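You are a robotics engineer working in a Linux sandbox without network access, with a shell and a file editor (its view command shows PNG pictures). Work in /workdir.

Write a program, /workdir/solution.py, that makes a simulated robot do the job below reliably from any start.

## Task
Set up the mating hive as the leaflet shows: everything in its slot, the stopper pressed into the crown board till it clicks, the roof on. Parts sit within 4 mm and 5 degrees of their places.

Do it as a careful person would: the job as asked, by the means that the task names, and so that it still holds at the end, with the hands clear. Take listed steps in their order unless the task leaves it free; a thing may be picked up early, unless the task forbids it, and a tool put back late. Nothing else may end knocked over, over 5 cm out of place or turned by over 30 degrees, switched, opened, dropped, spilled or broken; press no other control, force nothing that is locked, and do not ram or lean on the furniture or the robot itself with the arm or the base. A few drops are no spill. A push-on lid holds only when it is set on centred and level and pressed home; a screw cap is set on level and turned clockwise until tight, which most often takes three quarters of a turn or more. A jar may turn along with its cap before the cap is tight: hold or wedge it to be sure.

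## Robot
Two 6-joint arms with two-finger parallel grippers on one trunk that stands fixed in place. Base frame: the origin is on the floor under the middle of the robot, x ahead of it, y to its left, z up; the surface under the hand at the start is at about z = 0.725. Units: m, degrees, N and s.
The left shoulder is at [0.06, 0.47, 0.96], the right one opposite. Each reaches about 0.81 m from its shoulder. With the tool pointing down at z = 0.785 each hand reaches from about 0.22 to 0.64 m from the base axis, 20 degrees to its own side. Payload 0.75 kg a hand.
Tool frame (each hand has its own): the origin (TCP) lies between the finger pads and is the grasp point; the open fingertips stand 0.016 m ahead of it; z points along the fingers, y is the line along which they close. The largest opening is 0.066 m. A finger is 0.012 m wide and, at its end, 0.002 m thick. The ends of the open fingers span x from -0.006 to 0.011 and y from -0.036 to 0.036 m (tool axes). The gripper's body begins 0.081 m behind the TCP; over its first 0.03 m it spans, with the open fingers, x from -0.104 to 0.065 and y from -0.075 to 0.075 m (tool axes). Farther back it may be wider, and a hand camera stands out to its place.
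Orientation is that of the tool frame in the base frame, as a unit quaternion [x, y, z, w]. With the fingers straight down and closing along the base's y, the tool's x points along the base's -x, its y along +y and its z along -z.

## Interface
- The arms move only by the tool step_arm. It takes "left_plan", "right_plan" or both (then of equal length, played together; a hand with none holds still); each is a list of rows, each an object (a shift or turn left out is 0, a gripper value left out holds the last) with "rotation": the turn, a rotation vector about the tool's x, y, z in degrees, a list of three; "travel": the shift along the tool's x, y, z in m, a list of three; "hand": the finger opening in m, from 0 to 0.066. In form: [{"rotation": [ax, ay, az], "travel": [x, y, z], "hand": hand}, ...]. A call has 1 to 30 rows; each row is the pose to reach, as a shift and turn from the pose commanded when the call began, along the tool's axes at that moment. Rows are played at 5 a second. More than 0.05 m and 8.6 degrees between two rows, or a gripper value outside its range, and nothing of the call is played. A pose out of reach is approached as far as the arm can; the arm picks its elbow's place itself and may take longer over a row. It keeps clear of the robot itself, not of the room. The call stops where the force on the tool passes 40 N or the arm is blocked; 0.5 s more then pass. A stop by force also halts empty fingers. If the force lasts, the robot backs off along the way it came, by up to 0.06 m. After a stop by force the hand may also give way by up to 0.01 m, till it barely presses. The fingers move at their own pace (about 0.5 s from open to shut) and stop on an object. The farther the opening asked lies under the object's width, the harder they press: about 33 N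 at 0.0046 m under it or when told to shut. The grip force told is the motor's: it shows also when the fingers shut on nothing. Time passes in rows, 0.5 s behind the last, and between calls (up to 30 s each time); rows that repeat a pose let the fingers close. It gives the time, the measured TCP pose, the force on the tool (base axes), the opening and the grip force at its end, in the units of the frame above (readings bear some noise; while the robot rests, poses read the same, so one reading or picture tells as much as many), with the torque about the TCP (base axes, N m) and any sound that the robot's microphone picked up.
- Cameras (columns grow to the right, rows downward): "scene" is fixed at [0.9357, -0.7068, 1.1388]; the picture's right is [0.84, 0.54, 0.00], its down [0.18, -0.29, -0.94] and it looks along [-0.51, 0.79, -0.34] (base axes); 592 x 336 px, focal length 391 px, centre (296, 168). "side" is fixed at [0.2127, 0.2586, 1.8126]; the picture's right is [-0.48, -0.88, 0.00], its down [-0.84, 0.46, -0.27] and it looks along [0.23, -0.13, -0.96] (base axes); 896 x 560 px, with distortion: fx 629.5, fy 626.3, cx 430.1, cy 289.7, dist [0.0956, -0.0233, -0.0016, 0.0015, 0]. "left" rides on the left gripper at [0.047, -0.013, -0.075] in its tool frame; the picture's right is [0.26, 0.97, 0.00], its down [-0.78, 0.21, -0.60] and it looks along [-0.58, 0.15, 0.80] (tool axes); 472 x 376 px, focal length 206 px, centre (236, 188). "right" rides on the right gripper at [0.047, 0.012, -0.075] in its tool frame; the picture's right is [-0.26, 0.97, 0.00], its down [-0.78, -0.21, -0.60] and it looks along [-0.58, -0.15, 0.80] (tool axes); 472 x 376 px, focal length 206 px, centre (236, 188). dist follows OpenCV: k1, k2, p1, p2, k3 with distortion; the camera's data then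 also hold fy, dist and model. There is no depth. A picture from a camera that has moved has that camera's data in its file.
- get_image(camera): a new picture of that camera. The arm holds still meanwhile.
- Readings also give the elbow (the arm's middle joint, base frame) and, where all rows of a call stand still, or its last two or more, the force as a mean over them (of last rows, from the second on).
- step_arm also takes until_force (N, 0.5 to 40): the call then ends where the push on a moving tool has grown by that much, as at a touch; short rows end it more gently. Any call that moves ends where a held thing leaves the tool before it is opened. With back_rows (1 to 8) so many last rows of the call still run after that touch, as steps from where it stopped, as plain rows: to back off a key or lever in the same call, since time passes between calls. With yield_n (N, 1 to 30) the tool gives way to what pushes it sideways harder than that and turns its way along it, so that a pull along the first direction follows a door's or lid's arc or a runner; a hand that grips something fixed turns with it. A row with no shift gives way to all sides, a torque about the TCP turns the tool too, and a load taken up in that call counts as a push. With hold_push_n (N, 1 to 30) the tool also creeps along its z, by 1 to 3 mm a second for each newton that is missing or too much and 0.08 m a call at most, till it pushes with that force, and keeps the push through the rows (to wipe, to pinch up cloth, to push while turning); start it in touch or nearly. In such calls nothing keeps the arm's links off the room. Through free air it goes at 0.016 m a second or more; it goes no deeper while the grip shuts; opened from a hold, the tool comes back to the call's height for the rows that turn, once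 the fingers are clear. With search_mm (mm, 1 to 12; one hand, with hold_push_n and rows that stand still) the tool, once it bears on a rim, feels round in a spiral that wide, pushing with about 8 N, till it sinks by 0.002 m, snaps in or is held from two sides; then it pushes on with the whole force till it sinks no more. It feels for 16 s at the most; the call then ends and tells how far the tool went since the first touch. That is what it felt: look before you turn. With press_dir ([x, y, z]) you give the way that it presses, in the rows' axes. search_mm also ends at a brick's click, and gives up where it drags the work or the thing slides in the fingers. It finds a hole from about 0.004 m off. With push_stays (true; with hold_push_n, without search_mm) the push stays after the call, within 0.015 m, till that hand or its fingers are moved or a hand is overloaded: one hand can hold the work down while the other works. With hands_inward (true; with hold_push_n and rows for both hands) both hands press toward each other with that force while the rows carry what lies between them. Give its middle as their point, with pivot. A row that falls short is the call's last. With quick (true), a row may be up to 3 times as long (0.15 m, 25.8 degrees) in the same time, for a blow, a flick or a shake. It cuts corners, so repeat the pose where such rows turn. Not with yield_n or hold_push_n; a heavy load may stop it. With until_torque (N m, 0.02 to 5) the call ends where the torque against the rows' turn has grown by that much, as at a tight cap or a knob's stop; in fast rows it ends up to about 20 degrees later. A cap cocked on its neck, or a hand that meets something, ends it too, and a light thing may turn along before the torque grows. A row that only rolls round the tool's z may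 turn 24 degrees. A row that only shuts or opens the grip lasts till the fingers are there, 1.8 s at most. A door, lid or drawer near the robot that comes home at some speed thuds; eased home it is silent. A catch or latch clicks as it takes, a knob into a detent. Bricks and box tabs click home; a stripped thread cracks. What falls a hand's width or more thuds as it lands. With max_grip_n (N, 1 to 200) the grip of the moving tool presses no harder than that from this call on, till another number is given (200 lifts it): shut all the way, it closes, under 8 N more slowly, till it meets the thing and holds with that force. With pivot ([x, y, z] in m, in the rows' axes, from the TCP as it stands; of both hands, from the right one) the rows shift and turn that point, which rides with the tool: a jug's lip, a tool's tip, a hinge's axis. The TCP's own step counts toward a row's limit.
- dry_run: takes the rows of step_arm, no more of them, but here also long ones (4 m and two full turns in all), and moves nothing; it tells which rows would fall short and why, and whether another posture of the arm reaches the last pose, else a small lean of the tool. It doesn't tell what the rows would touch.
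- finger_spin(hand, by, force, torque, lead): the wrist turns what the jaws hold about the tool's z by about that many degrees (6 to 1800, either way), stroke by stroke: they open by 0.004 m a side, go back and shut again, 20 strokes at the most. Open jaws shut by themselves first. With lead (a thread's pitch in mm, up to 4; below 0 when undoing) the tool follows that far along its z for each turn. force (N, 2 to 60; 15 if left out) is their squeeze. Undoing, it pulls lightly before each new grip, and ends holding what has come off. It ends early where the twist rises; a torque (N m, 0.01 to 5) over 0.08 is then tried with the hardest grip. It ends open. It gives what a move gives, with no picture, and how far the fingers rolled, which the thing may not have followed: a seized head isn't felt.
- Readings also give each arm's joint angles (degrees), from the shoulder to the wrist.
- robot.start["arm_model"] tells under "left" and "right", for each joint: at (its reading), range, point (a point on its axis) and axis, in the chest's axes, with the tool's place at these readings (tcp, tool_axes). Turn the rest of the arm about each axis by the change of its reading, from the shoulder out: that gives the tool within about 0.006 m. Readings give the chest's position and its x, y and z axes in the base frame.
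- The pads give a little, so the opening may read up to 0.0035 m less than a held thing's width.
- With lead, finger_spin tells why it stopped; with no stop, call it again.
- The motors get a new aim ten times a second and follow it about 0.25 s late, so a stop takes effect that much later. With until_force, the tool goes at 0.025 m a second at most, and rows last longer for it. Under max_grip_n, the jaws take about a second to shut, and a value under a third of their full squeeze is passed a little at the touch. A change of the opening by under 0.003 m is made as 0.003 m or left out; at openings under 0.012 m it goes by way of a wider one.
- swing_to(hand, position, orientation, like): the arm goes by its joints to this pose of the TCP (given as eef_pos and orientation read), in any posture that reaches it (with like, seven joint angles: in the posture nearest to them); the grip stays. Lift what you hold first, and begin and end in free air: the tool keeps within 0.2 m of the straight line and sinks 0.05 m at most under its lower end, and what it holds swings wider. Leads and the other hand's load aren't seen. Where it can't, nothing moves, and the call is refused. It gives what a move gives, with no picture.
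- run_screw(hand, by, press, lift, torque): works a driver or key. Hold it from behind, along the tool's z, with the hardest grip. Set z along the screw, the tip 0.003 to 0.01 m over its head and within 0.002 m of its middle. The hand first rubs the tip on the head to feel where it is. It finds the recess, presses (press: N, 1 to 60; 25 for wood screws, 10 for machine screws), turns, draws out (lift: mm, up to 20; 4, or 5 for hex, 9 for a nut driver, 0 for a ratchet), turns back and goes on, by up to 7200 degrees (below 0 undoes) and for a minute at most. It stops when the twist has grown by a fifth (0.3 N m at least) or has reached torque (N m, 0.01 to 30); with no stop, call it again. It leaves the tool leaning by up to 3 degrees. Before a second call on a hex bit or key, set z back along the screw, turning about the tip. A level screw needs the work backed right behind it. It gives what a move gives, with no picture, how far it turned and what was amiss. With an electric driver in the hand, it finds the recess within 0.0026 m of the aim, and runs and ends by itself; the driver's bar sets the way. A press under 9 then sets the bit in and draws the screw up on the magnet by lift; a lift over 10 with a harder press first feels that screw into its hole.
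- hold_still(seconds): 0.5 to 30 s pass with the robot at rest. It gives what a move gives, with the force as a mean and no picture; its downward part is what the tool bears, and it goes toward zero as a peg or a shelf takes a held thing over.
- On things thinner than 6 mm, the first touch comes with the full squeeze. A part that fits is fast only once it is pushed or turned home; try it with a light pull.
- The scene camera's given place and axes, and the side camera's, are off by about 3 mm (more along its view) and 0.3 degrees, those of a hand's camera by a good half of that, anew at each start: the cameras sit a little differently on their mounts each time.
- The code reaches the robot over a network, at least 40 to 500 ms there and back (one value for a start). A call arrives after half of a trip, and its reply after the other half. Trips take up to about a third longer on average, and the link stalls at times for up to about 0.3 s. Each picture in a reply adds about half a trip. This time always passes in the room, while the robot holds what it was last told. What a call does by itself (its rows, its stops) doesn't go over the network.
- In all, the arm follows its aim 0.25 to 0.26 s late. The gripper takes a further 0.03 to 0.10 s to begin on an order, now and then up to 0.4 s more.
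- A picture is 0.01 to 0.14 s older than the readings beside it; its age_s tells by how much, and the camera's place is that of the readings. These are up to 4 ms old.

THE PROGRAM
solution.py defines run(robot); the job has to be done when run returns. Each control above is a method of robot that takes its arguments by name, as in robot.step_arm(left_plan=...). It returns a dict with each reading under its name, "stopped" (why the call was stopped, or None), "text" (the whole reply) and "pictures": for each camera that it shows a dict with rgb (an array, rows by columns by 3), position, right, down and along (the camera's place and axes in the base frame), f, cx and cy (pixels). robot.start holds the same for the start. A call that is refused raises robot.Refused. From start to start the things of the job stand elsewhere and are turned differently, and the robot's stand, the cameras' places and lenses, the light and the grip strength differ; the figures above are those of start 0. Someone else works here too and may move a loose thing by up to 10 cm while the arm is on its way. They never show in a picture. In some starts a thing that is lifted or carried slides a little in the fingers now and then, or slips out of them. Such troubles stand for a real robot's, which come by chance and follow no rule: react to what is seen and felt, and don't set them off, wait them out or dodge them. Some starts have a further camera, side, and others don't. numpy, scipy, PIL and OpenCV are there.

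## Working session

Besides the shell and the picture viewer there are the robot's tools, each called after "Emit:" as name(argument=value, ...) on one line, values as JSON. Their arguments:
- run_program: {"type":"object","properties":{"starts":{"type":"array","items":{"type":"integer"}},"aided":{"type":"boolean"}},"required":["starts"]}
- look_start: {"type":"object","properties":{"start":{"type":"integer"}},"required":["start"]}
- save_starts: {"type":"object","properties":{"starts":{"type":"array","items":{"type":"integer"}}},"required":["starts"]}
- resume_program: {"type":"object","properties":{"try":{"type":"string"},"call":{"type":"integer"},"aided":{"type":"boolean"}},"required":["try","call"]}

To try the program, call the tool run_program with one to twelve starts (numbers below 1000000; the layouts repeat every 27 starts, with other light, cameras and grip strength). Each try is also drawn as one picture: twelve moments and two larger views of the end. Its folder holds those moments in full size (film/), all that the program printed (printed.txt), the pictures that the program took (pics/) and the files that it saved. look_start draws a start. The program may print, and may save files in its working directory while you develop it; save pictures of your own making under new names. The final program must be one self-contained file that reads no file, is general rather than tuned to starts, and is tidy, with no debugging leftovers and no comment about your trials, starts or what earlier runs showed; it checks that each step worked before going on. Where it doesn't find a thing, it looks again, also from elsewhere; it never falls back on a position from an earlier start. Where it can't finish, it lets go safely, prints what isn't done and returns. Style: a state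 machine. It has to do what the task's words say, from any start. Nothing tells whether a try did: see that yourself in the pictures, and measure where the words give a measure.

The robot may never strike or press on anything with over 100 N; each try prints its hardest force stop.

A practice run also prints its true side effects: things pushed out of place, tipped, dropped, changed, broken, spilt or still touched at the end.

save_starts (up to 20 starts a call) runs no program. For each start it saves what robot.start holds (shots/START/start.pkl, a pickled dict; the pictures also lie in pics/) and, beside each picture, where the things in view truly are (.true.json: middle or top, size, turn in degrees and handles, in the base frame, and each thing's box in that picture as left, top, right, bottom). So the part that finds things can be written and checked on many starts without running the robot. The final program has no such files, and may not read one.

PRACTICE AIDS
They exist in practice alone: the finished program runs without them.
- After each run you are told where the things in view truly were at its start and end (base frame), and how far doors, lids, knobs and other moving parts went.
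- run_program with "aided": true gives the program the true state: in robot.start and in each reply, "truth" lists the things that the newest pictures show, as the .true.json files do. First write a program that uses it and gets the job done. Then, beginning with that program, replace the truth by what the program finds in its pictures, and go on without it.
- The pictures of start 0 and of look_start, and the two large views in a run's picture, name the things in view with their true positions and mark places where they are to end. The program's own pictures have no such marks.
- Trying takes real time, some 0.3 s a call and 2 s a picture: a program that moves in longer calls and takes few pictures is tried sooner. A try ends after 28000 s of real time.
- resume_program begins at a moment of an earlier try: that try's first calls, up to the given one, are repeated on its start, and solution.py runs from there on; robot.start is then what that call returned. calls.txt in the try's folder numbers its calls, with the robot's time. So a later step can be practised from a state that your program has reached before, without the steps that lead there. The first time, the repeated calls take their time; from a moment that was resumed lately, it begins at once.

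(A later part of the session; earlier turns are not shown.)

Emit:
run_program(starts=[25,52,79,47,48,49,50,51], aided=true)

```text
start 25: the program ran to its end; ended at 886 s after 493 calls; force stops 0; side effects: none; picture: runs/051_start25/film.png
truly, at the start (base frame, m): mating hive middle [0.399, 0.02, 0.784], turned -174.0 degrees; fondant feeder middle [0.25, -0.125, 0.773], turned -103.0 degrees; comb frame middle [0.49, -0.119, 0.781], turned -87.0 degrees; comb frame middle [0.492, -0.163, 0.781], turned -87.0 degrees; comb frame middle [0.495, -0.207, 0.781], turned -87.0 degrees; comb frame middle [0.498, -0.251, 0.781], turned -87.0 degrees; queen excluder middle [0.5, -0.29, 0.786], turned -87.0 degrees; entrance slide middle [0.402, -0.399, 0.73], turned 126.0 degrees; crown board middle [0.468, 0.314, 0.736], turned 92.0 degrees; hive roof middle [0.293, 0.258, 0.758], turned 89.0 degrees; stopper middle [0.284, -0.342, 0.736], turned -33.0 degrees; slide holder middle [0.31, -0.25, 0.741], turned 0.0 degrees; frame holder middle [0.495, -0.202, 0.738], turned -87.0 degrees; leaflet middle [0.701, 0.178, 0.858], turned -75.0 degrees
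truly, at the end (base frame, m): mating hive middle [0.335, 0.009, 0.784], turned 175.0 degrees; fondant feeder middle [0.255, 0.005, 0.785], turned -5.0 degrees; comb frame middle [0.35, -0.003, 0.793], turned 175.0 degrees; comb frame middle [0.315, 0.0, 0.793], turned 175.0 degrees; comb frame middle [0.384, -0.007, 0.793], turned 175.0 degrees; comb frame middle [0.418, -0.009, 0.793], turned 175.0 degrees; queen excluder middle [0.289, 0.002, 0.786], turned 175.0 degrees; entrance slide middle [0.381, 0.072, 0.765], turned 175.0 degrees; crown board middle [0.335, -0.001, 0.848], turned 175.0 degrees; hive roof middle [0.334, -0.003, 0.862], turned 174.0 degrees; stopper middle [0.335, -0.001, 0.848], turned 69.0 degrees; slide holder middle [0.31, -0.25, 0.741], turned 0.0 degrees; frame holder middle [0.495, -0.202, 0.738], turned -87.0 degrees
The hive is set up x1 |  493   886s END placed ['slide', 'exclud', 'feeder', 'fr1', 'fr2', 'fr3', 'fr4', 'board', 'stoppe', 'roof'] real 631s

start 52: the program ran to its end; ended at 1057 s after 529 calls; force stops 0; side effects: none; picture: runs/051_start52/film.png
truly, at the start (base frame, m): mating hive middle [0.399, 0.02, 0.784], turned -174.0 degrees; fondant feeder middle [0.25, -0.125, 0.773], turned -103.0 degrees; comb frame middle [0.49, -0.119, 0.781], turned -87.0 degrees; comb frame middle [0.492, -0.163, 0.781], turned -87.0 degrees; comb frame middle [0.495, -0.207, 0.781], turned -87.0 degrees; comb frame middle [0.498, -0.251, 0.781], turned -87.0 degrees; queen excluder middle [0.5, -0.29, 0.786], turned -87.0 degrees; entrance slide middle [0.402, -0.4, 0.73], turned 126.0 degrees; crown board middle [0.468, 0.314, 0.736], turned 92.0 degrees; hive roof middle [0.293, 0.257, 0.758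], turned 89.0 degrees; stopper middle [0.284, -0.342, 0.736], turned -33.0 degrees; slide holder middle [0.31, -0.25, 0.741], turned 0.0 degrees; frame holder middle [0.495, -0.202, 0.738], turned -87.0 degrees; leaflet middle [0.701, 0.178, 0.858], turned -75.0 degrees
truly, at the end (base frame, m): mating hive middle [0.326, 0.007, 0.784], turned 177.0 degrees; fondant feeder middle [0.246, 0.001, 0.785], turned -3.0 degrees; comb frame middle [0.341, -0.004, 0.793], turned 177.0 degrees; comb frame middle [0.306, -0.002, 0.793], turned 177.0 degrees; comb frame middle [0.376, -0.006, 0.793], turned 177.0 degrees; comb frame middle [0.41, -0.008, 0.793], turned 177.0 degrees; queen excluder middle [0.28, -0.001, 0.786], turned 177.0 degrees; entrance slide middle [0.369, 0.072, 0.765], turned 177.0 degrees; crown board middle [0.325, -0.003, 0.848], turned 177.0 degrees; hive roof middle [0.325, -0.004, 0.862], turned 177.0 degrees; stopper middle [0.325, -0.003, 0.848], turned 142.0 degrees; slide holder middle [0.31, -0.25, 0.741], turned 0.0 degrees; frame holder middle [0.495, -0.202, 0.738], turned -87.0 degrees
Trouble: not where it was: crown board x1; The hive is set up x1 |  529  1057s END placed ['slide', 'exclud', 'feeder', 'fr1', 'fr2', 'fr3', 'fr4', 'board', 'stoppe', 'roof'] real 701s

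start 79: the program ran to its end; ended at 870 s after 503 calls; force stops 0; side effects: none; picture: runs/051_start79/film.png
truly, at the start (base frame, m): mating hive middle [0.399, 0.02, 0.784], turned -174.0 degrees; fondant feeder middle [0.25, -0.125, 0.773], turned -103.0 degrees; comb frame middle [0.49, -0.119, 0.781], turned -87.0 degrees; comb frame middle [0.492, -0.163, 0.781], turned -87.0 degrees; comb frame middle [0.495, -0.207, 0.781], turned -87.0 degrees; comb frame middle [0.498, -0.251, 0.781], turned -87.0 degrees; queen excluder middle [0.5, -0.29, 0.786], turned -87.0 degrees; entrance slide middle [0.402, -0.4, 0.73], turned 126.0 degrees; crown board middle [0.468, 0.314, 0.736], turned 92.0 degrees; hive roof middle [0.293, 0.257, 0.758], turned 89.0 degrees; stopper middle [0.284, -0.342, 0.736], turned -33.0 degrees; slide holder middle [0.31, -0.25, 0.741], turned 0.0 degrees; frame holder middle [0.495, -0.202, 0.738], turned -87.0 degrees; leaflet middle [0.701, 0.178, 0.858], turned -75.0 degrees
truly, at the end (base frame, m): mating hive middle [0.322, 0.007, 0.784], turned -180.0 degrees; fondant feeder middle [0.242, -0.004, 0.785], turned 0.0 degrees; comb frame middle [0.336, -0.004, 0.793], turned -180.0 degrees; comb frame middle [0.302, -0.005, 0.793], turned 180.0 degrees; comb frame middle [0.372, -0.004, 0.793], turned 0.0 degrees; comb frame middle [0.406, -0.005, 0.793], turned 180.0 degrees; queen excluder middle [0.275, -0.005, 0.786], turned -180.0 degrees; entrance slide middle [0.361, 0.074, 0.765], turned -180.0 degrees; crown board middle [0.321, -0.004, 0.848], turned -180.0 degrees; hive roof middle [0.322, -0.005, 0.862], turned 0.0 degrees; stopper middle [0.321, -0.004, 0.848], turned -97.0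 degrees; slide holder middle [0.31, -0.25, 0.741], turned 0.0 degrees; frame holder middle [0.495, -0.202, 0.738], turned -87.0 degrees
The hive is set up x1 |  503   870s END placed ['slide', 'exclud', 'feeder', 'fr1', 'fr2', 'fr3', 'fr4', 'board', 'stoppe', 'roof'] real 622s

start 47: the program ran to its end; ended at 1389 s after 643 calls; force stops 0; side effects: none; picture: runs/051_start47/film.png
truly, at the start (base frame, m): mating hive middle [0.401, 0.111, 0.784], turned -88.0 degrees; fondant feeder middle [0.28, -0.083, 0.773], turned 108.0 degrees; comb frame middle [0.481, -0.134, 0.781], turned -92.0 degrees; comb frame middle [0.479, -0.178, 0.781], turned -92.0 degrees; comb frame middle [0.478, -0.222, 0.781], turned -92.0 degrees; comb frame middle [0.476, -0.266, 0.781], turned -92.0 degrees; queen excluder middle [0.474, -0.306, 0.786], turned -92.0 degrees; entrance slide middle [0.266, -0.303, 0.73], turned 43.0 degrees; crown board middle [0.559, 0.479, 0.736], turned 5.0 degrees; hive roof middle [0.316, 0.405, 0.758], turned -90.0 degrees; stopper middle [0.393, -0.431, 0.736], turned 89.0 degrees; slide holder middle [0.31, -0.2, 0.741], turned 0.0 degrees; frame holder middle [0.478, -0.218, 0.738], turned -92.0 degrees; leaflet middle [0.73, 0.069, 0.858], turned -77.0 degrees
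truly, at the end (base frame, m): mating hive middle [0.359, 0.023, 0.784], turned -51.0 degrees; fondant feeder middle [0.418, -0.032, 0.785], turned 129.0 degrees; comb frame middle [0.359, 0.043, 0.793], turned -51.0 degrees; comb frame middle [0.38, 0.014, 0.793], turned 128.0 degrees; comb frame middle [0.337, 0.069, 0.793], turned 129.0 degrees; comb frame middle [0.315, 0.096, 0.793], turned -51.0 degrees; queen excluder middle [0.397, -0.005, 0.786], turned -51.0 degrees; entrance slide middle [0.282, 0.012, 0.765], turned -51.0 degrees; crown board middle [0.368, 0.032, 0.848], turned -51.0 degrees; hive roof middle [0.368, 0.031, 0.862], turned -51.0 degrees; stopper middle [0.368, 0.032, 0.848], turned 53.0 degrees; slide holder middle [0.31, -0.2, 0.741], turned 0.0 degrees; frame holder middle [0.478, -0.218, 0.738], turned -92.0 degrees
Trouble: the right arm was stopped (stopped in row 8 (right hand): the x1; Trouble: not where it was: stopper x1; The hive is set up x1 |  643  1389s END placed ['slide', 'exclud', 'feeder', 'fr1', 'fr2', 'fr3', 'fr4', 'board', 'stoppe', 'roof'] real 875s

start 48: the program ran to its end; ended at 951 s after 519 calls; force stops 0; side effects: none; picture: runs/051_start48/film.png
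truly, at the start (base frame, m): mating hive middle [0.45, -0.002, 0.784], turned 57.0 degrees; fondant feeder middle [0.294, -0.208, 0.773], turned -99.0 degrees; comb frame middle [0.492, -0.232, 0.781], turned -109.0 degrees; comb frame middle [0.478, -0.274, 0.781], turned -109.0 degrees; comb frame middle [0.464, -0.316, 0.781], turned -109.0 degrees; comb frame middle [0.45, -0.357, 0.781], turned -109.0 degrees; queen excluder middle [0.437, -0.395, 0.786], turned -109.0 degrees; entrance slide middle [0.276, -0.117, 0.73], turned -103.0 degrees; crown board middle [0.555, 0.378, 0.736], turned -146.0 degrees; hive roof middle [0.312, 0.284, 0.758], turned -94.0 degrees; stopper middle [0.323, -0.387, 0.736], turned -96.0 degrees; slide holder middle [0.31, -0.3, 0.741], turned 0.0 degrees; frame holder middle [0.465, -0.311, 0.738], turned -109.0 degrees
truly, at the end (base frame, m): mating hive middle [0.35, 0.03, 0.784], turned 158.0 degrees; fondant feeder middle [0.272, 0.05, 0.785], turned -22.0 degrees; comb frame middle [0.36, 0.015, 0.793], turned -22.0 degrees; comb frame middle [0.327, 0.027, 0.793], turned 158.0 degrees; comb frame middle [0.393, 0.001, 0.793], turned 158.0 degrees; comb frame middle [0.425, -0.011, 0.793], turned 158.0 degrees; queen excluder middle [0.303, 0.037, 0.786], turned 158.0 degrees; entrance slide middle [0.411, 0.078, 0.765], turned 158.0 degrees; crown board middle [0.345, 0.019, 0.848], turned 158.0 degrees; hive roof middle [0.345, 0.019, 0.862], turned -21.0 degrees; stopper middle [0.345, 0.019, 0.848], turned 101.0 degrees; slide holder middle [0.31, -0.3, 0.741], turned 0.0 degrees; frame holder middle [0.465, -0.311, 0.738], turned -109.0 degrees
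The hive is set up x1 |  519   951s END placed ['slide', 'exclud', 'feeder', 'fr1', 'fr2', 'fr3', 'fr4', 'board', 'stoppe', 'roof'] real 708s

start 49: the program ran to its end; ended at 1218 s after 607 calls; force stops 0; side effects: none; picture: runs/051_start49/film.png
truly, at the start (base frame, m): mating hive middle [0.482, 0.089, 0.784], turned 36.0 degrees; fondant feeder middle [0.386, -0.111, 0.773], turned -98.0 degrees; comb frame middle [0.586, -0.097, 0.781], turned -94.0 degrees; comb frame middle [0.583, -0.141, 0.781], turned -94.0 degrees; comb frame middle [0.58, -0.185, 0.781], turned -94.0 degrees; comb frame middle [0.578, -0.229, 0.781], turned -94.0 degrees; queen excluder middle [0.575, -0.269, 0.786], turned -94.0 degrees; entrance slide middle [0.543, -0.348, 0.73], turned -59.0 degrees; crown board middle [0.62, 0.407, 0.736], turned -100.0 degrees; hive roof middle [0.415, 0.429, 0.758], turned -101.0 degrees; stopper middle [0.474, -0.384, 0.736], turned 26.0 degrees; slide holder middle [0.41, -0.2, 0.741], turned 0.0 degrees; frame holder middle [0.581, -0.18, 0.738], turned -94.0 degrees
truly, at the end (base frame, m): mating hive middle [0.424, 0.054, 0.784], turned 174.0 degrees; fondant feeder middle [0.344, 0.051, 0.785], turned 174.0 degrees; comb frame middle [0.438, 0.041, 0.793], turned -6.0 degrees; comb frame middle [0.404, 0.046, 0.793], turned -6.0 degrees; comb frame middle [0.473, 0.037, 0.793], turned -5.0 degrees; comb frame middle [0.507, 0.034, 0.793], turned -6.0 degrees; queen excluder middle [0.377, 0.048, 0.786], turned -6.0 degrees; entrance slide middle [0.47, 0.117, 0.765], turned 174.0 degrees; crown board middle [0.422, 0.042, 0.848], turned 174.0 degrees; hive roof middle [0.423, 0.043, 0.862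], turned 174.0 degrees; stopper middle [0.422, 0.042, 0.848], turned 131.0 degrees; slide holder middle [0.41, -0.2, 0.741], turned 0.0 degrees
Trouble: the right arm cannot reach there x1; The hive is set up x1 |  607  1218s END placed ['slide', 'exclud', 'feeder', 'fr1', 'fr2', 'fr3', 'fr4', 'board', 'stoppe', 'roof'] real 813s

start 50: the program ran to its end; ended at 1064 s after 568 calls; force stops 0; side effects: none; picture: runs/051_start50/film.png
truly, at the start (base frame, m): mating hive middle [0.412, -0.015, 0.784], turned -98.0 degrees; fondant feeder middle [0.231, -0.092, 0.773], turned -163.0 degrees; comb frame middle [0.44, -0.185, 0.781], turned -90.0 degrees; comb frame middle [0.44, -0.229, 0.781], turned -90.0 degrees; comb frame middle [0.44, -0.273, 0.781], turned -90.0 degrees; comb frame middle [0.44, -0.317, 0.781], turned -90.0 degrees; queen excluder middle [0.44, -0.357, 0.786], turned -90.0 degrees; entrance slide middle [0.282, -0.43, 0.73], turned 148.0 degrees; crown board middle [0.494, 0.31, 0.736], turned -85.0 degrees; hive roof middle [0.302, 0.283, 0.758], turned -78.0 degrees; stopper middle [0.471, -0.411, 0.736], turned -160.0 degrees; frame holder middle [0.44, -0.269, 0.738], turned -90.0 degrees; slide holder middle [0.31, -0.3, 0.741], turned 0.0 degrees; syrup bottle middle [0.79, -0.53, 0.855], turned -78.0 degrees; leaflet middle [0.731, -0.058, 0.858], turned -81.0 degrees
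truly, at the end (base frame, m): mating hive middle [0.37, -0.026, 0.784], turned -75.0 degrees; fondant feeder middle [0.401, -0.1, 0.785], turned 105.0 degrees; comb frame middle [0.378, -0.008, 0.793], turned -75.0 degrees; comb frame middle [0.386, -0.042, 0.793], turned -75.0 degrees; comb frame middle [0.368, 0.025, 0.793], turned 105.0 degrees; comb frame middle [0.359, 0.058, 0.793], turned -75.0 degrees; queen excluder middle [0.392, -0.068, 0.786], turned -75.0 degrees; entrance slide middle [0.295, -0.004, 0.765], turned -75.0 degrees; crown board middle [0.381, -0.022, 0.848], turned 105.0 degrees; hive roof middle [0.38, -0.024, 0.862], turned -75.0 degrees; stopper middle [0.381, -0.022, 0.848], turned -17.0 degrees; slide holder middle [0.31, -0.3, 0.741], turned 0.0 degrees; frame holder middle [0.44, -0.269, 0.738], turned -90.0 degrees
Trouble: the right arm was stopped (stopped in row 6 (right hand): the x1; The hive is set up x1 |  568  1064s END placed ['slide', 'exclud', 'feeder', 'fr1', 'fr2', 'fr3', 'fr4', 'board', 'stoppe', 'roof'] real 730s

start 51: the program ran to its end; ended at 1098 s after 580 calls; force stops 0; side effects: none; picture: runs/051_start51/film.png
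truly, at the start (base frame, m): mating hive middle [0.427, 0.01, 0.784], turned 0.0 degrees; fondant feeder middle [0.367, -0.224, 0.773], turned -12.0 degrees; comb frame middle [0.479, -0.279, 0.781], turned -90.0 degrees; comb frame middle [0.479, -0.323, 0.781], turned -90.0 degrees; comb frame middle [0.479, -0.367, 0.781], turned -90.0 degrees; comb frame middle [0.48, -0.411, 0.781], turned -90.0 degrees; queen excluder middle [0.48, -0.451, 0.786], turned -90.0 degrees; entrance slide middle [0.297, -0.506, 0.73], turned -92.0 degrees; crown board middle [0.524, 0.258, 0.736], turned -93.0 degrees; hive roof middle [0.301, 0.276, 0.758], turned -100.0 degrees; stopper middle [0.46, -0.19, 0.736], turned 144.0 degrees; slide holder middle [0.31, -0.35, 0.741], turned 0.0 degrees; frame holder middle [0.479, -0.363, 0.738], turned -90.0 degrees; leaflet middle [0.725, -0.096, 0.858], turned -86.0 degrees
truly, at the end (base frame, m): mating hive middle [0.346, -0.003, 0.784], turned 141.0 degrees; fondant feeder middle [0.278, 0.04, 0.785], turned 141.0 degrees; comb frame middle [0.35, -0.021, 0.793], turned 141.0 degrees; comb frame middle [0.323, 0.002, 0.793], turned -39.0 degrees; comb frame middle [0.379, -0.042, 0.793], turned -39.0 degrees; comb frame middle [0.405, -0.064, 0.793], turned -39.0 degrees; queen excluder middle [0.304, 0.018, 0.786], turned -39.0 degrees; entrance slide middle [0.419, 0.024, 0.765], turned 141.0 degrees; crown board middle [0.339, -0.01, 0.848], turned 141.0 degrees; hive roof middle [0.339, -0.012, 0.862], turned 141.0 degrees; stopper middle [0.339, -0.01, 0.848], turned 143.0 degrees; slide holder middle [0.31, -0.35, 0.741], turned 0.0 degrees; frame holder middle [0.479, -0.363, 0.738], turned -90.0 degrees
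The hive is set up x1 |  580  1098s END placed ['slide', 'exclud', 'feeder', 'fr1', 'fr2', 'fr3', 'fr4', 'board', 'stoppe', 'roof'] real 744s
```

```bash
cd /workdir/runs; for r in 051_start47 051_start49 051_start50 051_start52; do echo "== $r"; grep -n -B7 -A6 "^Trouble" $r/log.txt | cut -c1-330; done
```

```text
== 051_start47
127- 328   706s take right comb frame 2 tilt 10 q [37. 36. 83. -7. 53. 43.] w 18.0
128- 331   719s match r holder 0.70/229 feeder 0.65/8 fr2 0.92/236 fr3 0.70/108 fr4 0.74/211  0.8s holder[4. 1. 0.] y-0 t0/0 feeder[4. 1. 1.] y+0 t0/0
129- 334   726s match r fr2 0.87/257 holder 0.63/314  0.4s fr2[ 4. -1. -0.] y-0 t1/0 holder[3. 0. 0.] y-0 t0/0
130- 337   733s    lower True [0.2 0.8 1.1] miss 0.9 F [-0.7, 0.7, 1.1]
131- 338   735s    width 17.2
132- 341   741s match r fr2 0.36/95  0.1s fr2[-0.  1.  3.] y+0 t2/1
133-   [344] heard: thud | stopped in row 8 (right hand): the held thing left the tool; the commanded pose is now the measured one
134:Trouble: the right arm was stopped (stopped in row 8 (right hand): the held thing left the tool; the commanded pose is now the measured one)
135- 348   758s match r hive 0.75/269 leafle 0.49/141 holder 0.53/248 fr3 0.70/142 fr4 0.76/151  0.9s hive[3. 1. 0.] y+0 t0/0 roof[ 3. -1. -0.] y+1 t0/0
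136- 350   764s match r hive 0.71/232 leafle 0.95/39 holder 0.46/308 holder 0.79/60 fr3 0.86/85 fr4 0.66/97  0.8s hive[ 2. -1.  0.] y-0 t0/0 roof[ 3. -1. -0.] y+1 t0/0
137- 350   764s spot comb frame 2 2 True 0.68/279 [ 0.48 -0.16  0.79] 6.9s fr2[ 2. -0. -1.] y+0 t0/0
138-Taking the comb frame 2
139- 350   764s take right comb frame 2 tilt 10 q [  35.   47.   58.    5.   83. -149.] w 18.0
140- 353   784s match r hive 0.70/209 holder 0.62/140 feeder 0.65/31 holder 0.87/98 exclud 0.15/6 fr2 0.83/199 fr3 0.70/95 fr4 0.76/187  1.0s hive[ 2. -0.  0.] y+0 t0/0 holder[ 3. -1.  0.] y-0 t0/0
--
199- 543  1174s    lower True [ 0.4 -0.6  0.4] miss 1.0 F [2.0, -1.7, 4.1]
200- 545  1174s match lr board 0.55/220 hive 0.76/377 | off [0.8 0.5 0. ] [-0.4  0.1  0.2]  0.4s board[0. 1. 1.] y+0 t0/0 hive[1. 1. 0.] y+0 t0/0
201- 552  1186s match lr board 0.56/301 hive 0.75/469 | off [ 0.5  0.4 -0.2] [-0.6 -0.2 -0. ]  0.7s board[-1.  1.  0.] y+0 t1/0 hive[0. 1. 0.] y+0 t0/0
202-Taking the stopper
203- 552  1186s take right stopper tilt 15 q [ 15.  27. 121. -23.  38. 126.] w 26.0
204- 555  1196s match r stoppe 0.67/53  0.1s stoppe[2. 2. 0.] y+87 t0/0
205- 558  1202s match r stoppe 0.00/65 LOST ['stopper'] 0.1s stoppe[-44. -68.   0.] y+85 t0/0
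206:Trouble: not where it was: stopper
207- 561  1208s match r holder 0.62/46 holder 0.82/144  0.2s hive[-1. -1.  0.] y+0 t0/0 roof[ 3. -1. -0.] y+1 t0/0
208- 563  1213s match r holder 0.60/143  0.2s hive[-1. -1.  0.] y+0 t0/0 roof[ 3. -1. -0.] y+1 t0/0
209- 563  1213s spot stopper 2 True 0.73/88 [ 0.44 -0.36  0.74] 0.4s stoppe[3. 1. 0.] y+56 t0/0
210-Taking the stopper
211- 563  1213s take right stopper tilt 15 q [ 11.  29. 118.  26.  25. -69.] w 26.0
212- 565  1220s match r holder 0.80/354 holder 0.74/106 stoppe 0.74/56  0.3s holder[4. 1. 0.] y-0 t0/0 holder[2. 2. 0.] y-0 t0/0
== 051_start49
183- 497   982s take right stopper tilt 15 q [ 17.  33. 108. -25.  36.  91.] w 26.0
184- 499   989s match r stoppe 0.60/56  0.1s holder[ 2. -7.  0.] y-1 t0/0 stoppe[-0. -9.  0.] y+10 t0/0
185- 502   993s match r stoppe 0.49/66  0.1s stoppe[-0. -9.  0.] y+10 t0/0
186- 506  1002s    lower True [-0.5 -0.1  0.2] miss 0.6 F [-0.1, 0.6, -2.8]
187- 507  1003s    width 24.1
188- 510  1007s match r stoppe 0.59/43  0.1s stoppe[ 0. -9.  0.] y+9 t3/1
189- 515  1026s match rl stoppe 0.33/44 hive 0.57/368 board 0.48/234 | off [ 5.4  2.4 31.4] [-2.7  0.8  1.1]  0.7s stoppe[ 3. -4.  0.] y+10 t3/2 hive[ 3. -4.  0.] y-1 t0/0
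190:Trouble: the right arm cannot reach there
191- 518  1031s match r stoppe 0.47/37  0.1s stoppe[ 3. -3. -1.] y+10 t4/3
192-Laying it where it is easier to take
193- 530  1065s match r stoppe 0.79/58  0.1s stoppe[ 0. -2.  0.] y+11 t0/0
194-Taking the stopper
195- 530  1065s take right stopper tilt 15 q [   9.   25.  126.   22.   38. -134.] w 26.0
196- 532  1070s match r holder 0.64/22 stoppe 0.73/57  0.2s holder[ 2. -6.  0.] y-1 t0/0 stoppe[-2. -4.  0.] y+11 t0/0
== 051_start50
116-Taking the comb frame 2
117- 269   528s take right comb frame 2 tilt 1 q [  32.   28.   95.    1.   56. -148.] w 18.0
118- 271   532s match r hive 0.56/251 holder 0.56/255 feeder 0.58/54 holder 0.73/63 stoppe 0.61/25 exclud 0.72/34 fr2 0.69/234 fr3 0.61/88 fr4 0.55/178  0.7s hive[ 0. -3.  0.] y-0 t0/0 holder[ 1. -4.  0.] y+0 t0/0
119- 274   538s match r fr2 0.63/243 holder 0.56/231  0.3s fr2[ 0. -3.  2.] y+0 t1/0 holder[ 0. -4.  0.] y+0 t0/0
120- 277   544s    lower True [0.4 0.1 0.1] miss 0.4 F [0.5, 0.0, 2.2]
121- 278   546s    width 17.1
122-   [279] stopped in row 6 (right hand): the held thing left the tool; the commanded pose is now the measured one
123:Trouble: the right arm was stopped (stopped in row 6 (right hand): the held thing left the tool; the commanded pose is now the measured one)
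124- 284   555s match r hive 0.55/226 holder 0.41/181 holder 0.70/86 stoppe 0.57/57 fr3 0.54/181 fr4 0.58/145  0.6s hive[-0. -3.  0.] y+0 t0/0 roof[ 3. -4. -0.] y+0 t0/0
125- 286   560s match r hive 0.43/155 leafle 0.88/34 holder 0.46/265 holder 0.51/87 stoppe 0.54/9 fr3 0.63/158 fr4 0.56/98  0.6s hive[-2. -5.  0.] y+0 t0/0 roof[ 3. -5. -0.] y+0 t0/0
126- 286   560s spot comb frame 2 2 True 0.68/294 [ 0.44 -0.23  0.78] 4.6s fr2[-1. -4.  0.] y+0 t1/0
127-Taking the comb frame 2
128- 286   560s take right comb frame 2 tilt 20 q [  37.   21.  112.  -22.   32. -126.] w 18.0
129- 288   569s match r hive 0.65/272 holder 0.56/248 feeder 0.69/69 holder 0.58/73 stoppe 0.62/60 exclud 0.75/33 fr2 0.74/239 fr3 0.56/74 fr4 0.53/174  0.8s hive[-1. -4.  0.] y+0 t0/0 holder[ 0. -4.  0.] y+1 t0/0
== 051_start52
160- 398   784s    lower True [-0.3  0.4  0.8] miss 1.0 F [-4.4, -4.2, 3.5]
161- 400   784s match rl fr4 0.42/134 hive 0.65/535 | off [ 0.3 -0.4  1. ] [-0.5  0.1  0.1]  0.6s fr4[-4.  3. -0.] y+1 t0/1 hive[-5.  3.  0.] y-1 t0/0
162- 407   795s match rl fr4 0.69/190 hive 0.68/695 | off [-2.3 -0.2  0.6] [-0.1  2.3  0. ]  0.7s fr4[-4.  2. -0.] y-0 t2/0 hive[-5.  3.  0.] y-0 t0/0
163-Taking the crown board
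164- 407   795s take left crown board tilt 0 q [ -26.   39.   95.    0.   46. -119.] w 17.0
165- 410   807s match l roof 0.43/194 board 0.73/258  0.3s roof[-6.  5. -0.] y+0 t0/0 board[-6.  4.  0.] y-0 t0/0
166- 413   812s match l board 0.00/215 LOST ['crown board'] 0.2s board[22. 90.  0.] y-1 t0/0
167:Trouble: not where it was: crown board
168- 416   817s match l hive 0.72/65 roof 0.42/220 leafle 0.68/74  0.3s hive[-4.  2.  0.] y+0 t0/0 roof[-4.  4. -0.] y+0 t0/0
169- 418   822s match l roof 0.46/159 leafle 0.50/155  0.3s hive[-5.  2.  0.] y+0 t0/0 roof[-6.  2. -0.] y+0 t0/0
170- 418   822s spot crown board 2 True 0.73/420 [0.43 0.23 0.74] 1.1s board[-7.  4.  0.] y-0 t0/0
171-Taking the crown board
172- 418   822s take left crown board tilt 0 q [ -37.   42.   89.    0.   49. -130.] w 17.0
173- 421   832s match l roof 0.41/184 board 0.69/256  0.3s roof[-6.  6. -0.] y+0 t0/0 board[-7.  6.  0.] y-0 t0/0
```

```bash
cd /workdir/runs; ls 051_start25; ls 036_start54; head -c 1500 036_start54/printed.txt; ls /workdir/dev
```

```text
calls.txt
cases
film
film.png
log.pkl
log.txt
ov
pics
printed.txt
snaps.pkl
solution.py
st
calls.txt
film
film.png
pics
printed.txt
solution.py
Sliding the hive within reach
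Taking the entrance slide
Passing it to the other hand
Taking the queen excluder
Taking the fondant feeder
Taking the comb frame 1
Taking the comb frame 2
Taking the comb frame 3
Taking the comb frame 4
Taking the crown board
Taking the stopper
Taking the hive roof
The hive is set up
__pycache__
build.sh
c1.pkl
c1.py
c2.py
cal.py
cal2.py
calls.py
cases
common.py
dev.py
drop.py
dt.sh
e1.pkl
e1.py
e2.py
e3.py
edit.py
ex.py
f1.py
fd.py
hs.py
j1.pkl
j1.py
j2.pkl
j2.py
j3.py
j4.py
j5.pkl
j5.py
j6.py
jc.py
jj.py
k1.pkl
k1.py
k2.py
k3.py
k4.py
k5.py
kin.py
lg.sh
lint.py
m1.py
m2.py
m3.py
m4.py
main.py
meas.py
meas2.py
ovs.sh
p1.py
p2.py
p3.py
p4.py
pr.sh
r1.py
r2.py
rematch.py
room.py
rows.py
rum.py
s1.py
s2.py
s3.py
s4.pkl
s4.py
s5.py
s6.py
show.py
src
src_bak_0850
st.sh
stub.sh
sv.py
t1.py
t2.py
t3.py
t4.py
t5.py
vis.py
w1.py
world.py
x1.py
x2.py
x3.py
x4.py
x5.py
zz.py
```

```bash
cd /workdir/dev; cat src/f_parts.py; sed -n 1,176p src/b_things.py
```

```text
# ------------------------------------------------------------------ grips and places

Grip = namedtuple("Grip", "T width opening cost final")
RELEASE = 5 * MM
PAD = shift(3, 0, 6)
BACK_OFF = 40
HALF_TURN = (EYE, rz(180))
SEEN = 0.24
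QUARTERS, FAN = (0, 90, 180, 270), range(-45, 46, 15)
X, Y, Z = np.eye(3)


def pinches(point, across, width, slack, tilts=range(-60, 61, 10), cost=0.0, final=True, toward=(0, 0, -1)):
    """Grips that pinch a point (mm) across a direction, each tilted about that direction."""
    return [Grip(pose(np.array(point) * MM, np.c_[np.cross(y, toward), y, toward]) @ ry(tilt) @ inv(PAD),
                 width * MM, (width + slack) * MM, cost + (tilt / 45) ** 2, final)
            for y in (unit(across), -unit(across)) for tilt in tilts]


def grip_gaps(grips, at, room, leaving=False, far=0.008):
    """The least gap to the room of the gripper on its way into, or out of, each grip of a thing at a pose."""
    poses = np.array([g.T for g in grips])
    openings = np.array([g.width + RELEASE - 2 * MM if leaving else g.opening for g in grips])
    way = np.array([shift(z=-back) for back in (0, BACK_OFF / 2, BACK_OFF)])
    gaps = np.zeros(len(grips))
    for opening in set(openings):
        same = openings == opening
        gaps[same] = gripper(opening).gaps(at @ poses[same, None] @ way, room, far).reshape(-1, len(way)).min(1)
    return gaps


class Thing(Node):
    """A thing on the table. turns: poses of it with much the same outline. rests: the ways it lies, the usual one first.
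    tumbles: it may have fallen, and lie anyhow. known: its pose holds now. seen: its pose tells where to look.
    placed: it stays where it is, whether it shows or not."""

    def __init__(self, name, shape, turns=(EYE,), rests=(EYE,), grips=(), mass=0.0, tumbles=False):
        super().__init__(name)
        self.shape, self.turns, self.rests, self.mass, self.tumbles = shape, turns, rests, mass, tumbles
        self.known = self.seen = self.placed = False
        self.grips = [g for g, gap in zip(grips, grip_gaps(grips, EYE, shape.solid)) if gap > 0.2 * MM] if grips else []

    def boxes(self):
        return self.shape.solid.moved(self.world)

    def centre(self):
        return apply(self.world, self.shape.middle)

    def doubt(self, size=1.0):
        """How the thing may have moved: in the fingers, in its slot, or about on the table."""
        if isinstance(self.parent, Arm):
            return self.at_pads(spread(1.5, 0.1, 1.5, 0.1, 2.5, 0.1)) * size
        about = adjoint(pose(self.shape.middle, self.T[:3, :3].T))
        if self.parent is not None:
            return about @ spread(1, 1, 0.6, 0.5, 0.5, 0.6) * size
        return about @ (spread(2, 2, 0, 0, 0, 1.5) if self.lies_flat() else spread(1.5, 1.5, 1, 1.2, 1.2, 1.5)) * size

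    def least_share(self):
        """The share of its edges that has to show. Cork hardly stands out against the crown board."""
        if self.placed or self.parent and self.shape is STOPPER:
            return 0
        return SEEN / 2 if isinstance(self.parent, Arm) else SEEN

    def at_pads(self, doubt):
        return adjoint(inv(self.T) @ PAD) @ doubt

    def lies_flat(self):
        level = any(self.T[2, :3] @ rest[2, :3] > 0.9999 for rest in self.rests)
        return level and self.shape is not SLIDE and abs(apply(self.T, self.shape.hull)[:, 2].min() - TABLE) < 0.3 * MM


class Part(Thing):
    """A thing that goes into the hive. goals: its right poses there. stops: where it is lined up
    on its way in, as shifts from the goal along the hive's axes. stands: it may be laid on the table.
    proud: how many mm too high it may look at its last stop, well short of where it could catch."""

    def __init__(self, name, shape, place, alike, stops, stands=True, proud=4.5, **more):
        super().__init__(name, shape, **more)
        self.stands, self.proud = stands, proud
        self.goals = [shift(*place) @ T for T in alike]
        self.stops = [shift(*stop) for stop in stops]
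        showing = apply(self.goals[0], shape.hull)[:, 2] > 0.095
        self.marks = shape.hull[showing] if showing.any() else shape.hull

    def off(self, T, goal):
        """How far the corners that show in the hive are from their places."""
        if self.shape is STOPPER:
            return apply(T, self.shape.middle[None]) - apply(goal, self.shape.middle[None])
        return apply(T, self.marks) - apply(goal, self.marks)


def above(*heights):
    return [(0, 0, h) for h in heights]


def turns_about(shape, *turns):
    return [pose(shape.middle) @ T @ pose(-shape.middle) for T in turns]


def make_slide():
    middle = shift(0, 1.7, 28)
    turns = [middle @ ry(a) @ rz(b) @ inv(middle) for a in QUARTERS for b in (0, 180)]
    grips = pinches((0, -11, 48), X, 16, 11, range(-30, 31, 10), toward=unit((0, 1, -1)))
    for height, skew, roll in product((18, 28, 38, 48), (0, -11, 11, -22, 22), (0, -12, 12)):
        R = (ry(skew) @ rz(roll))[:3, :3]
        cost = ((height - 33) / 15) ** 2 + (skew / 12) ** 2 + (roll / 9) ** 2
        width = (50 + 0.2 * abs(skew)) / R[0, 0]
        grips += pinches((0, 2.5, height), R @ X, width, 66 - width, range(-84, 85, 12), cost, False, toward=R @ -Y)
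    for (y, z, length, lean), x in product(((1.7, 28, 56, 0), (-2.1, 30.6, 60, 26)), (0, -5, 5, -14, 14)):
        R = rx(lean)[:3, :3]
        grips += pinches((x, y, z), R @ Z, length, 66 - length, range(-56, 57, 8), 3 + lean / 10 + abs(x) / 10, False, toward=R @ -Y)
    return Part("entrance slide", SLIDE, (PORCH, -70.4, 12), [EYE],
                [(0, -25, 60), (0, -4, 37), *above(35, 28.5, 0)],
                turns=turns, rests=(rx(64), rx(-90)), grips=grips, mass=0.015, tumbles=True)


def rim_pinches(thickness, slack, side):
    """Grips on the faces of a plate: at its top to seat it, and all round to pass it on."""
    grips = [g for y in (-20, 0, 20) for g in pinches((0, y, 85), X, thickness, slack, cost=abs(y) / 30)]
    for sign, (y, z, rise) in product((-1, 1), ((side, 82, -1), (side, 60, -1), (side, 40, 0), (side - 10, 12, 1), (10, 12, 9))):
        grips += pinches((0, sign * y, z), X, thickness, slack, FAN, 1 + (z < 50), False, toward=unit((0, -sign, rise)))
    return grips


def make_excluder():
    return Part("queen excluder", EXCLUDER, (46, 0, 12), HALF_TURN, above(125, 109, 102.5, 96.5, 0), stands=False,
                grips=rim_pinches(4, 18, 47), mass=0.03, rests=(ry(90),), turns=turns_about(EXCLUDER, EYE, rx(90)))


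def make_feeder():
    grips = pinches((0, 0, 85), Y, 8, 24) + pinches((0, 0, 90), Y, 8, 24, cost=0.5)
    grips += [g for x in (-4, 4) for g in pinches((x, 0, 95), Y, 8, 24, (-44, -38, -32, 32, 38, 44), 2, False)]
    for y, z in ((-1, 0), (1, 0), (0, -1)):
        grips += pinches((0, 30 * y, 48 + 30 * z), X, 49, 17, FAN, 2, False, toward=(0, -y, -z))
    return Part("fondant feeder", FEEDER, (79.5, 0, 12), HALF_TURN, above(125, 109, 102.5, 96.5, 91, 84.5, 0), grips=grips,
                mass=0.15, rests=(EYE, ry(90), rx(90)), turns=turns_about(FEEDER, *map(rx, QUARTERS)))


def make_frames():
    grips = rim_pinches(18, 14, 44)
    for face, end, (x, y) in product((-1, 1), (-1, 1), ((4, 57.5), (6.5, 57))):
        grips += pinches((x * face, y * end, 83.5), Z, 9, 16, range(-48, 49, 12), x / 2, False, toward=-face * X)
    return [Part(f"comb frame {k + 1}", FRAME, (x, 0, 23), HALF_TURN, above(112, 19, 12.5, 6.5, 0), stands=False, grips=grips,
                 mass=0.04, rests=(EYE, ry(90)), turns=turns_about(FRAME, *map(rx, QUARTERS)))
            for k, x in enumerate(np.take(FRAME_SLOTS, (2, 3, 1, 0)))]


def make_crown():
    grips = [g for x in (-1, 1) for g in pinches((51 * x, 0, 18), Y, 17, 20) + pinches((67.5 * x, 0, 18), X, 55, 11, cost=1)]
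    for x, y in ((-1, 0), (1, 0), (0, -1), (0, 1)):
        grips += pinches((105 * x, 45 * y + 35 * x, 3), Z, 6, 18, FAN, 3, False, toward=(-x, -y, 0))
    return Part("crown board", CROWN, (0, 0, 112), HALF_TURN, above(35, 9, 0), proud=3, grips=grips, mass=0.09)


def make_stopper():
    around, grips = [rz(a) for a in range(0, 360, 30)], []
    for T in around[:6]:
        grips += pinches((0, 0, 19), T[:3, 0], 26, 20, FAN)
        grips += pinches((0, 0, 5), T[:3, 0], 24, 22, range(-90, 91, 30), 2, False, toward=Z)
    return Part("stopper", STOPPER, (0, 0, 112), around, above(35, 10, 2), proud=2.4, grips=grips, mass=0.005,
                rests=(EYE, rx(85.3), rx(180)), turns=turns_about(STOPPER, EYE, rx(180), *(T @ rx(88) for T in around)))


def make_parts():
    """The parts in the leaflet's order."""
    roof = Part("hive roof", ROOF, (0, 0, 104), HALF_TURN, above(51, 19, 0), grips=pinches((0, 0, 58), Y, 20, 20), mass=0.2)
    return [make_slide(), make_excluder(), make_feeder(), *make_frames(), make_crown(), make_stopper(), roof]


def make_hive():
    places = [((x, y, 80), Y) for x in (0, -80, 80) for y in (-59, 59)] + [((x, 0, 80), X) for x in (-112, 112)]
    walls = [g for p, across in places for g in pinches(p, across, 14, 20, FAN, abs(p[0]) / 80, False)]
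    return Thing("mating hive", HIVE, HALF_TURN, grips=walls, mass=0.25)


# ------------------------------------------------------------------ the things

# Brightness, redness and blueness (see features) of each material beyond those of the table,
# on faces that look up and on faces that look sideways.
COLOURS = {
    "table": ((0, 0, 0), (0, 0, 0)),
    "yellow": ((0.58, 0.12, -0.7), (0.3, 0.28, -1.05)),
    "pine": ((0.37, 0.19, -0.35), (0.25, 0.28, -0.5)),
    "ply": ((0.47, 0.28, -0.48), (0.1, 0.38, -0.6)),
    "beech": ((0.33, 0.3, -0.44), (0, 0.36, -0.55)),
    "walnut": ((0, 0.29, -0.37), (-0.2, 0.39, -0.57)),
    "cream": ((0.55, 0.11, -0.25), (0.28, 0.23, -0.42)),
    "comb": ((0.45, 0.36, -0.85), (0.02, 0.45, -0.87)),
    "cork": ((0.44, 0.28, -0.47), (0.05, 0.34, -0.53)),
    "white": ((0.63, 0.04, -0.03), (0.36, 0.08, -0.14)),
    "paper": ((0.65, 0.04, -0.04), (0.6, 0.04, -0.04)),
    "fondant": ((0.35, 0.07, -0.24), (0.35, 0.07, -0.24)),
    "green": ((0.15, -0.45, -0.22), (-0.18, -0.35, -0.3)),
    "red": ((0.25, 1.16, -0.56), (0.05, 1.23, -0.63)),
    "teal": ((0.06, -0.43, 0.18), (-0.21, -0.36, 0.11)),
    "dark": ((-0.32, 0.13, -0.17), (-0.36, 0.16, -0.24)),
    "hole": ((-0.09, 0.09, -0.11), (-0.09, 0.09, -0.11)),
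}
TABLE_LOOK = np.array([2.72, -0.04, 0.03])
LOOKS = TABLE_LOOK + np.array(list(COLOURS.values()))
GLARING = TABLE_LOOK[0] + 0.22
MATERIAL = {name: i for i, name in enumerate(COLOURS)}
HUE_DOUBT = np.array([{"table": 0.5, "dark": 0.9, "hole": 0.8}.get(name, 0.15) for name in COLOURS])


def outermost(points):
    """The few points that span most of the convex hull."""
    ways = np.vstack([CORNERS * weights for weights in ((1, 1, 1), (4, 1, 1), (1, 4, 1), (1, 1, 4))])
    return points[np.unique((points @ ways.T).argmax(0))]


class Shape:
    """A solid of boxes (x0, x1, y0, y1, z0, z1, material) and upright cones
    (r0, r1, z0, z1, material), given in mm, with points along its edges."""
    STEP = 2.5 * MM

    def __init__(self, boxes, cones=(), solid=None):
        spans = np.array([b[:6] for b in boxes], float).reshape(-1, 3, 2) * MM
        self.lo, self.hi = spans.min(2), spans.max(2)
        self.material = np.array([MATERIAL[b[6]] for b in boxes], int)
        self.cones = [(*np.array(c[:4]) * MM, MATERIAL[c[4]]) for c in cones]
        self.solid = Boxes.of(solid or boxes)
        points, ways = (np.vstack(x) for x in zip(*self.edges()))
        first = np.sort(np.unique(points.round(4), axis=0, return_index=True)[1])
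        self.points, self.ways = points[first], ways[first]
        self.low, self.high = self.points.min(0), self.points.max(0)
        self.middle = (self.low + self.high) / 2
        self.materials = {*self.material, *(c[4] for c in self.cones)} - {MATERIAL["dark"], MATERIAL["hole"]}
        self.hull = outermost(self.points if cones and not boxes else self.solid.corners().reshape(-1, 3))

    def edges(self):
        axes = np.eye(3)
        for lo, hi in zip(self.lo, self.hi):
            for a in range(3):
                n = int((hi[a] - lo[a]) / self.STEP + 0.5)
                u, v = axes[(a + 1) % 3], axes[(a + 2) % 3]
                for corner in (0 * u, u, v, u + v):
                    p = lo + (hi - lo) * (corner + np.outer((np.arange(n) + 0.5) / max(n, 1), axes[a]))
                    around = np.sort([self.filling(p + 2e-5 * w) for w in (u + v, u - v, v - u, -u - v)], 0)
                    count = (around > 0).sum(0)
                    keep = (count % 2 == 1) | ((count == 2) & (around[2] != around[3]))
                    yield p[keep], np.tile(axes[a], (keep.sum(), 1))
        out = np.array([rz(a)[:3, 0] for a in range(0, 360, 5)])
        for r0, r1, z0, z1, _ in self.cones:
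            foot, top = r0 * out + z0 * axes[2], r1 * out + z1 * axes[2]
            for rim in (foot, top):
                yield rim[::2], np.cross(axes[2], out[::2])
            for z in np.arange(z0 + self.STEP, z1, self.STEP):
                yield foot + (top - foot) * (z - z0) / (z1 - z0), unit(top - foot)

    def skin(self, count=300):
        """Points spread evenly over the outside, with their normals and materials."""
        spots, size = np.outer(np.arange(count), (0.8567, 0.7339, 0.6287, 0.5386)) % 1, self.high - self.low
        side = np.searchsorted(np.cumsum(np.tile(1 / size, 2)), spots[:, 3] * 2 * (1 / size).sum())
        found = []
        for spot, way in zip(self.low + size * spots[:, :3], np.vstack([np.eye(3), -np.eye(3)])[side]):
            _, (far,), (stuff,), (normal,) = self.cast(spot + way, -way[None])
            if far < 2 and stuff in self.materials:
                found.append((spot + way * (1 - far), normal, stuff))
        return map(np.array, zip(*found))

    def filling(self, p):
        inside = np.all((p[:, None] > self.lo) & (p[:, None] < self.hi), 2)
        return (inside * self.material).max(1, initial=0)

    def cast(self, o, d):
        """Which of the unit rays d from o hit, and distance, material and normal for these."""
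        r = 1 / np.where(np.abs(d) < 1e-9, 1e-9, d)
        a, b = (self.low - MM - o) * r, (self.high + MM - o) * r
        near = np.flatnonzero(np.maximum(np.minimum(a, b).max(1), 0) < np.maximum(a, b).min(1))
        d, r = d[near], r[near].astype(np.float32)
        far, material, normal = np.full(len(d), np.inf), np.zeros(len(d), int), np.zeros((len(d), 3))
        if len(self.lo) and len(d):
            lo, hi = (self.lo - o).astype(np.float32), (self.hi - o).astype(np.float32)
            ends = [(lo[:, k] * r[:, k, None], hi[:, k] * r[:, k, None]) for k in range(3)]
            enter = [np.minimum(*e) for e in ends]
            first = np.maximum(np.maximum(enter[0], enter[1]), enter[2])
            last = np.minimum(np.minimum(np.maximum(*ends[0]), np.maximum(*ends[1])), np.maximum(*ends[2]))
            first = np.where((first < last) & (first > 0), first, np.inf)
            box, rows = first.argmin(1), np.arange(len(d))
            axis = np.argmax([e[rows, box] for e in enter], 0)
            far[:], material[:] = first[rows, box], self.material[box]
            normal[rows, axis] = -np.sign(d[rows, axis])
        for r0, r1, z0, z1, stuff in self.cones if len(d) else ():
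            slope = (r1 - r0) / (z1 - z0)
            radius = r0 + slope * (o[2] - z0)
            A = d[:, 0] ** 2 + d[:, 1] ** 2 - (slope * d[:, 2]) ** 2
            B = d[:, :2] @ o[:2] - radius * slope * d[:, 2]
            root = B * B - A * (o[:2] @ o[:2] - radius ** 2)
            wall = (-B - np.sqrt(np.maximum(root, 0))) / np.where(np.abs(A) < 1e-9, 1e-9, A)
            p = o + d * wall[:, None]
            hits = [(wall, (root > 0) & (p[:, 2] > z0) & (p[:, 2] < z1), unit(p * [1, 1, 0]))]
            for rim, z, sign in ((r0, z0, -1), (r1, z1, 1)):
                cap = (z - o[2]) * r[:, 2]
                inside = np.linalg.norm(o[:2] + d[:, :2] * cap[:, None], axis=1) < rim
                hits.append((cap, inside, np.tile([0, 0, sign], (len(d), 1))))
            for distance, hit, n in hits:
                hit = hit & (distance > 0) & (distance < far)
                far[hit], material[hit], normal[hit] = distance[hit], stuff, n[hit]
        return near, far, material, normal


def both(box, axis):
    """A box and its mirror image along the axis."""
    return [box, tuple(-v if i // 2 == axis else v for i, v in enumerate(box))]


FRAME_SLOTS = (-85, -50, -15, 20)
RACK_SLOTS = (-84, -40, 4, 48)
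RACK_END_SLOT = 90
PORCH = -40


def hive_shape():
    walls = both((-119, 119, 60, 66, 0, 118, "yellow"), 1) + both((113, 119, -60, 60, 0, 118, "yellow"), 0)
    liner = both((105, 113, -60, 60, 0, 112, "pine"), 0) + [(-105, 105, -52, 52, 0, 12, "pine")]
    for box in ((-105, 43, 52, 60, 0, 102), (49, 105, 52, 60, 0, 112), (49, 54, 47, 52, 0, 100)):
        liner += both((*box, "pine"), 1)
    ends = [-105] + [x + side for x in FRAME_SLOTS for side in (-10, 10)] + [43]
    for x0, x1 in zip(ends[::2], ends[1::2]):
        liner += both((x0, x1, 52, 60, 102, 112, "pine"), 1)
    porch = (both((26, 32, -71.4, -66, 12, 44, "pine"), 0) + both((19, 32, -75.3, -71.4, 12, 44, "pine"), 0)
             + [(-36, 36, -88, -66, 4, 12, "pine"), (-16, 16, -66.1, -66, 14, 25.5, "dark")])
    return Shape(walls + liner + [(x0 + PORCH, x1 + PORCH, *rest) for x0, x1, *rest in porch])


def rack_shape():
    rails = [(x + side * 10.2, x + side * 15.4) for x in RACK_SLOTS for side in (1, -1)]
    rails += [(RACK_END_SLOT + side * 3, RACK_END_SLOT + side * 8.6) for side in (1, -1)]
    return Shape([(-107, 107, -60, 60, 0, 12, "walnut")] + [(*x, -57, 57, 12, 26, "walnut") for x in rails])


def slide_shape():
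    body = [(-25, 25, 0, 3.4, 0, 56, "red"), (-8, 8, -18, 0, 39, 56, "red")]
    return Shape(body + [(k * 4.5 - 1, k * 4.5 + 1, -0.05, 3.45, 3.5, 16, "dark") for k in range(-3, 4)], solid=body)


HIVE, RACK, SLIDE = hive_shape(), rack_shape(), slide_shape()
EXCLUDER = Shape([(-2, 2, -59, 59, 0, 98, "green")])
FEEDER = Shape(both((21.5, 24.5, -51, 51, 0, 97, "white"), 0) + both((-21.5, 21.5, 48, 51, 0, 97, "white"), 1)
               + [(-21.5, 21.5, -4, 4, 62, 97, "white"), (-21.5, 21.5, -48, 48, 3, 62, "fondant"),
                  (-21.5, 21.5, -48, 48, 0, 3, "white")])
FRAME = Shape([(-9, 9, -59, 59, 79, 88, "cream"), (-8.9, 8.9, -41, 41, 6, 79, "comb"), (-9, 9, -41, 41, 0, 6, "cream")]
              + both((-9, 9, 41, 47, 0, 79, "cream"), 1), solid=[(-9, 9, -59, 59, 79, 88), (-9, 9, -47, 47, 0, 79)])
CROWN = Shape([(-112, 112, -59, 59, 0, 6, "ply")] + both((40, 95, -8.6, 8.6, 6, 23, "beech"), 0), [(12, 12, 6, 6.05, "hole")])
STOPPER = Shape([], [(11.5, 13.3, 0, 22, "cork")], solid=[(-12, 12, -12, 12, 0, 22)])
ROOF = Shape([(-126.3, 126.3, -73.3, 73.3, 0, 45.6, "teal"), (-44.5, 44.5, -9.7, 9.7, 45.6, 65.2, "beech")])
HOLDER = Shape([(-32.5, 32.5, -40, 40, 0, 11.5, "beech")] + both((2.7, 8.4, -37, 37, 11.5, 32, "beech"), 0))
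LEAFLET = Shape([(-210, 210, 0, 3, 0, 297, "paper")])
```

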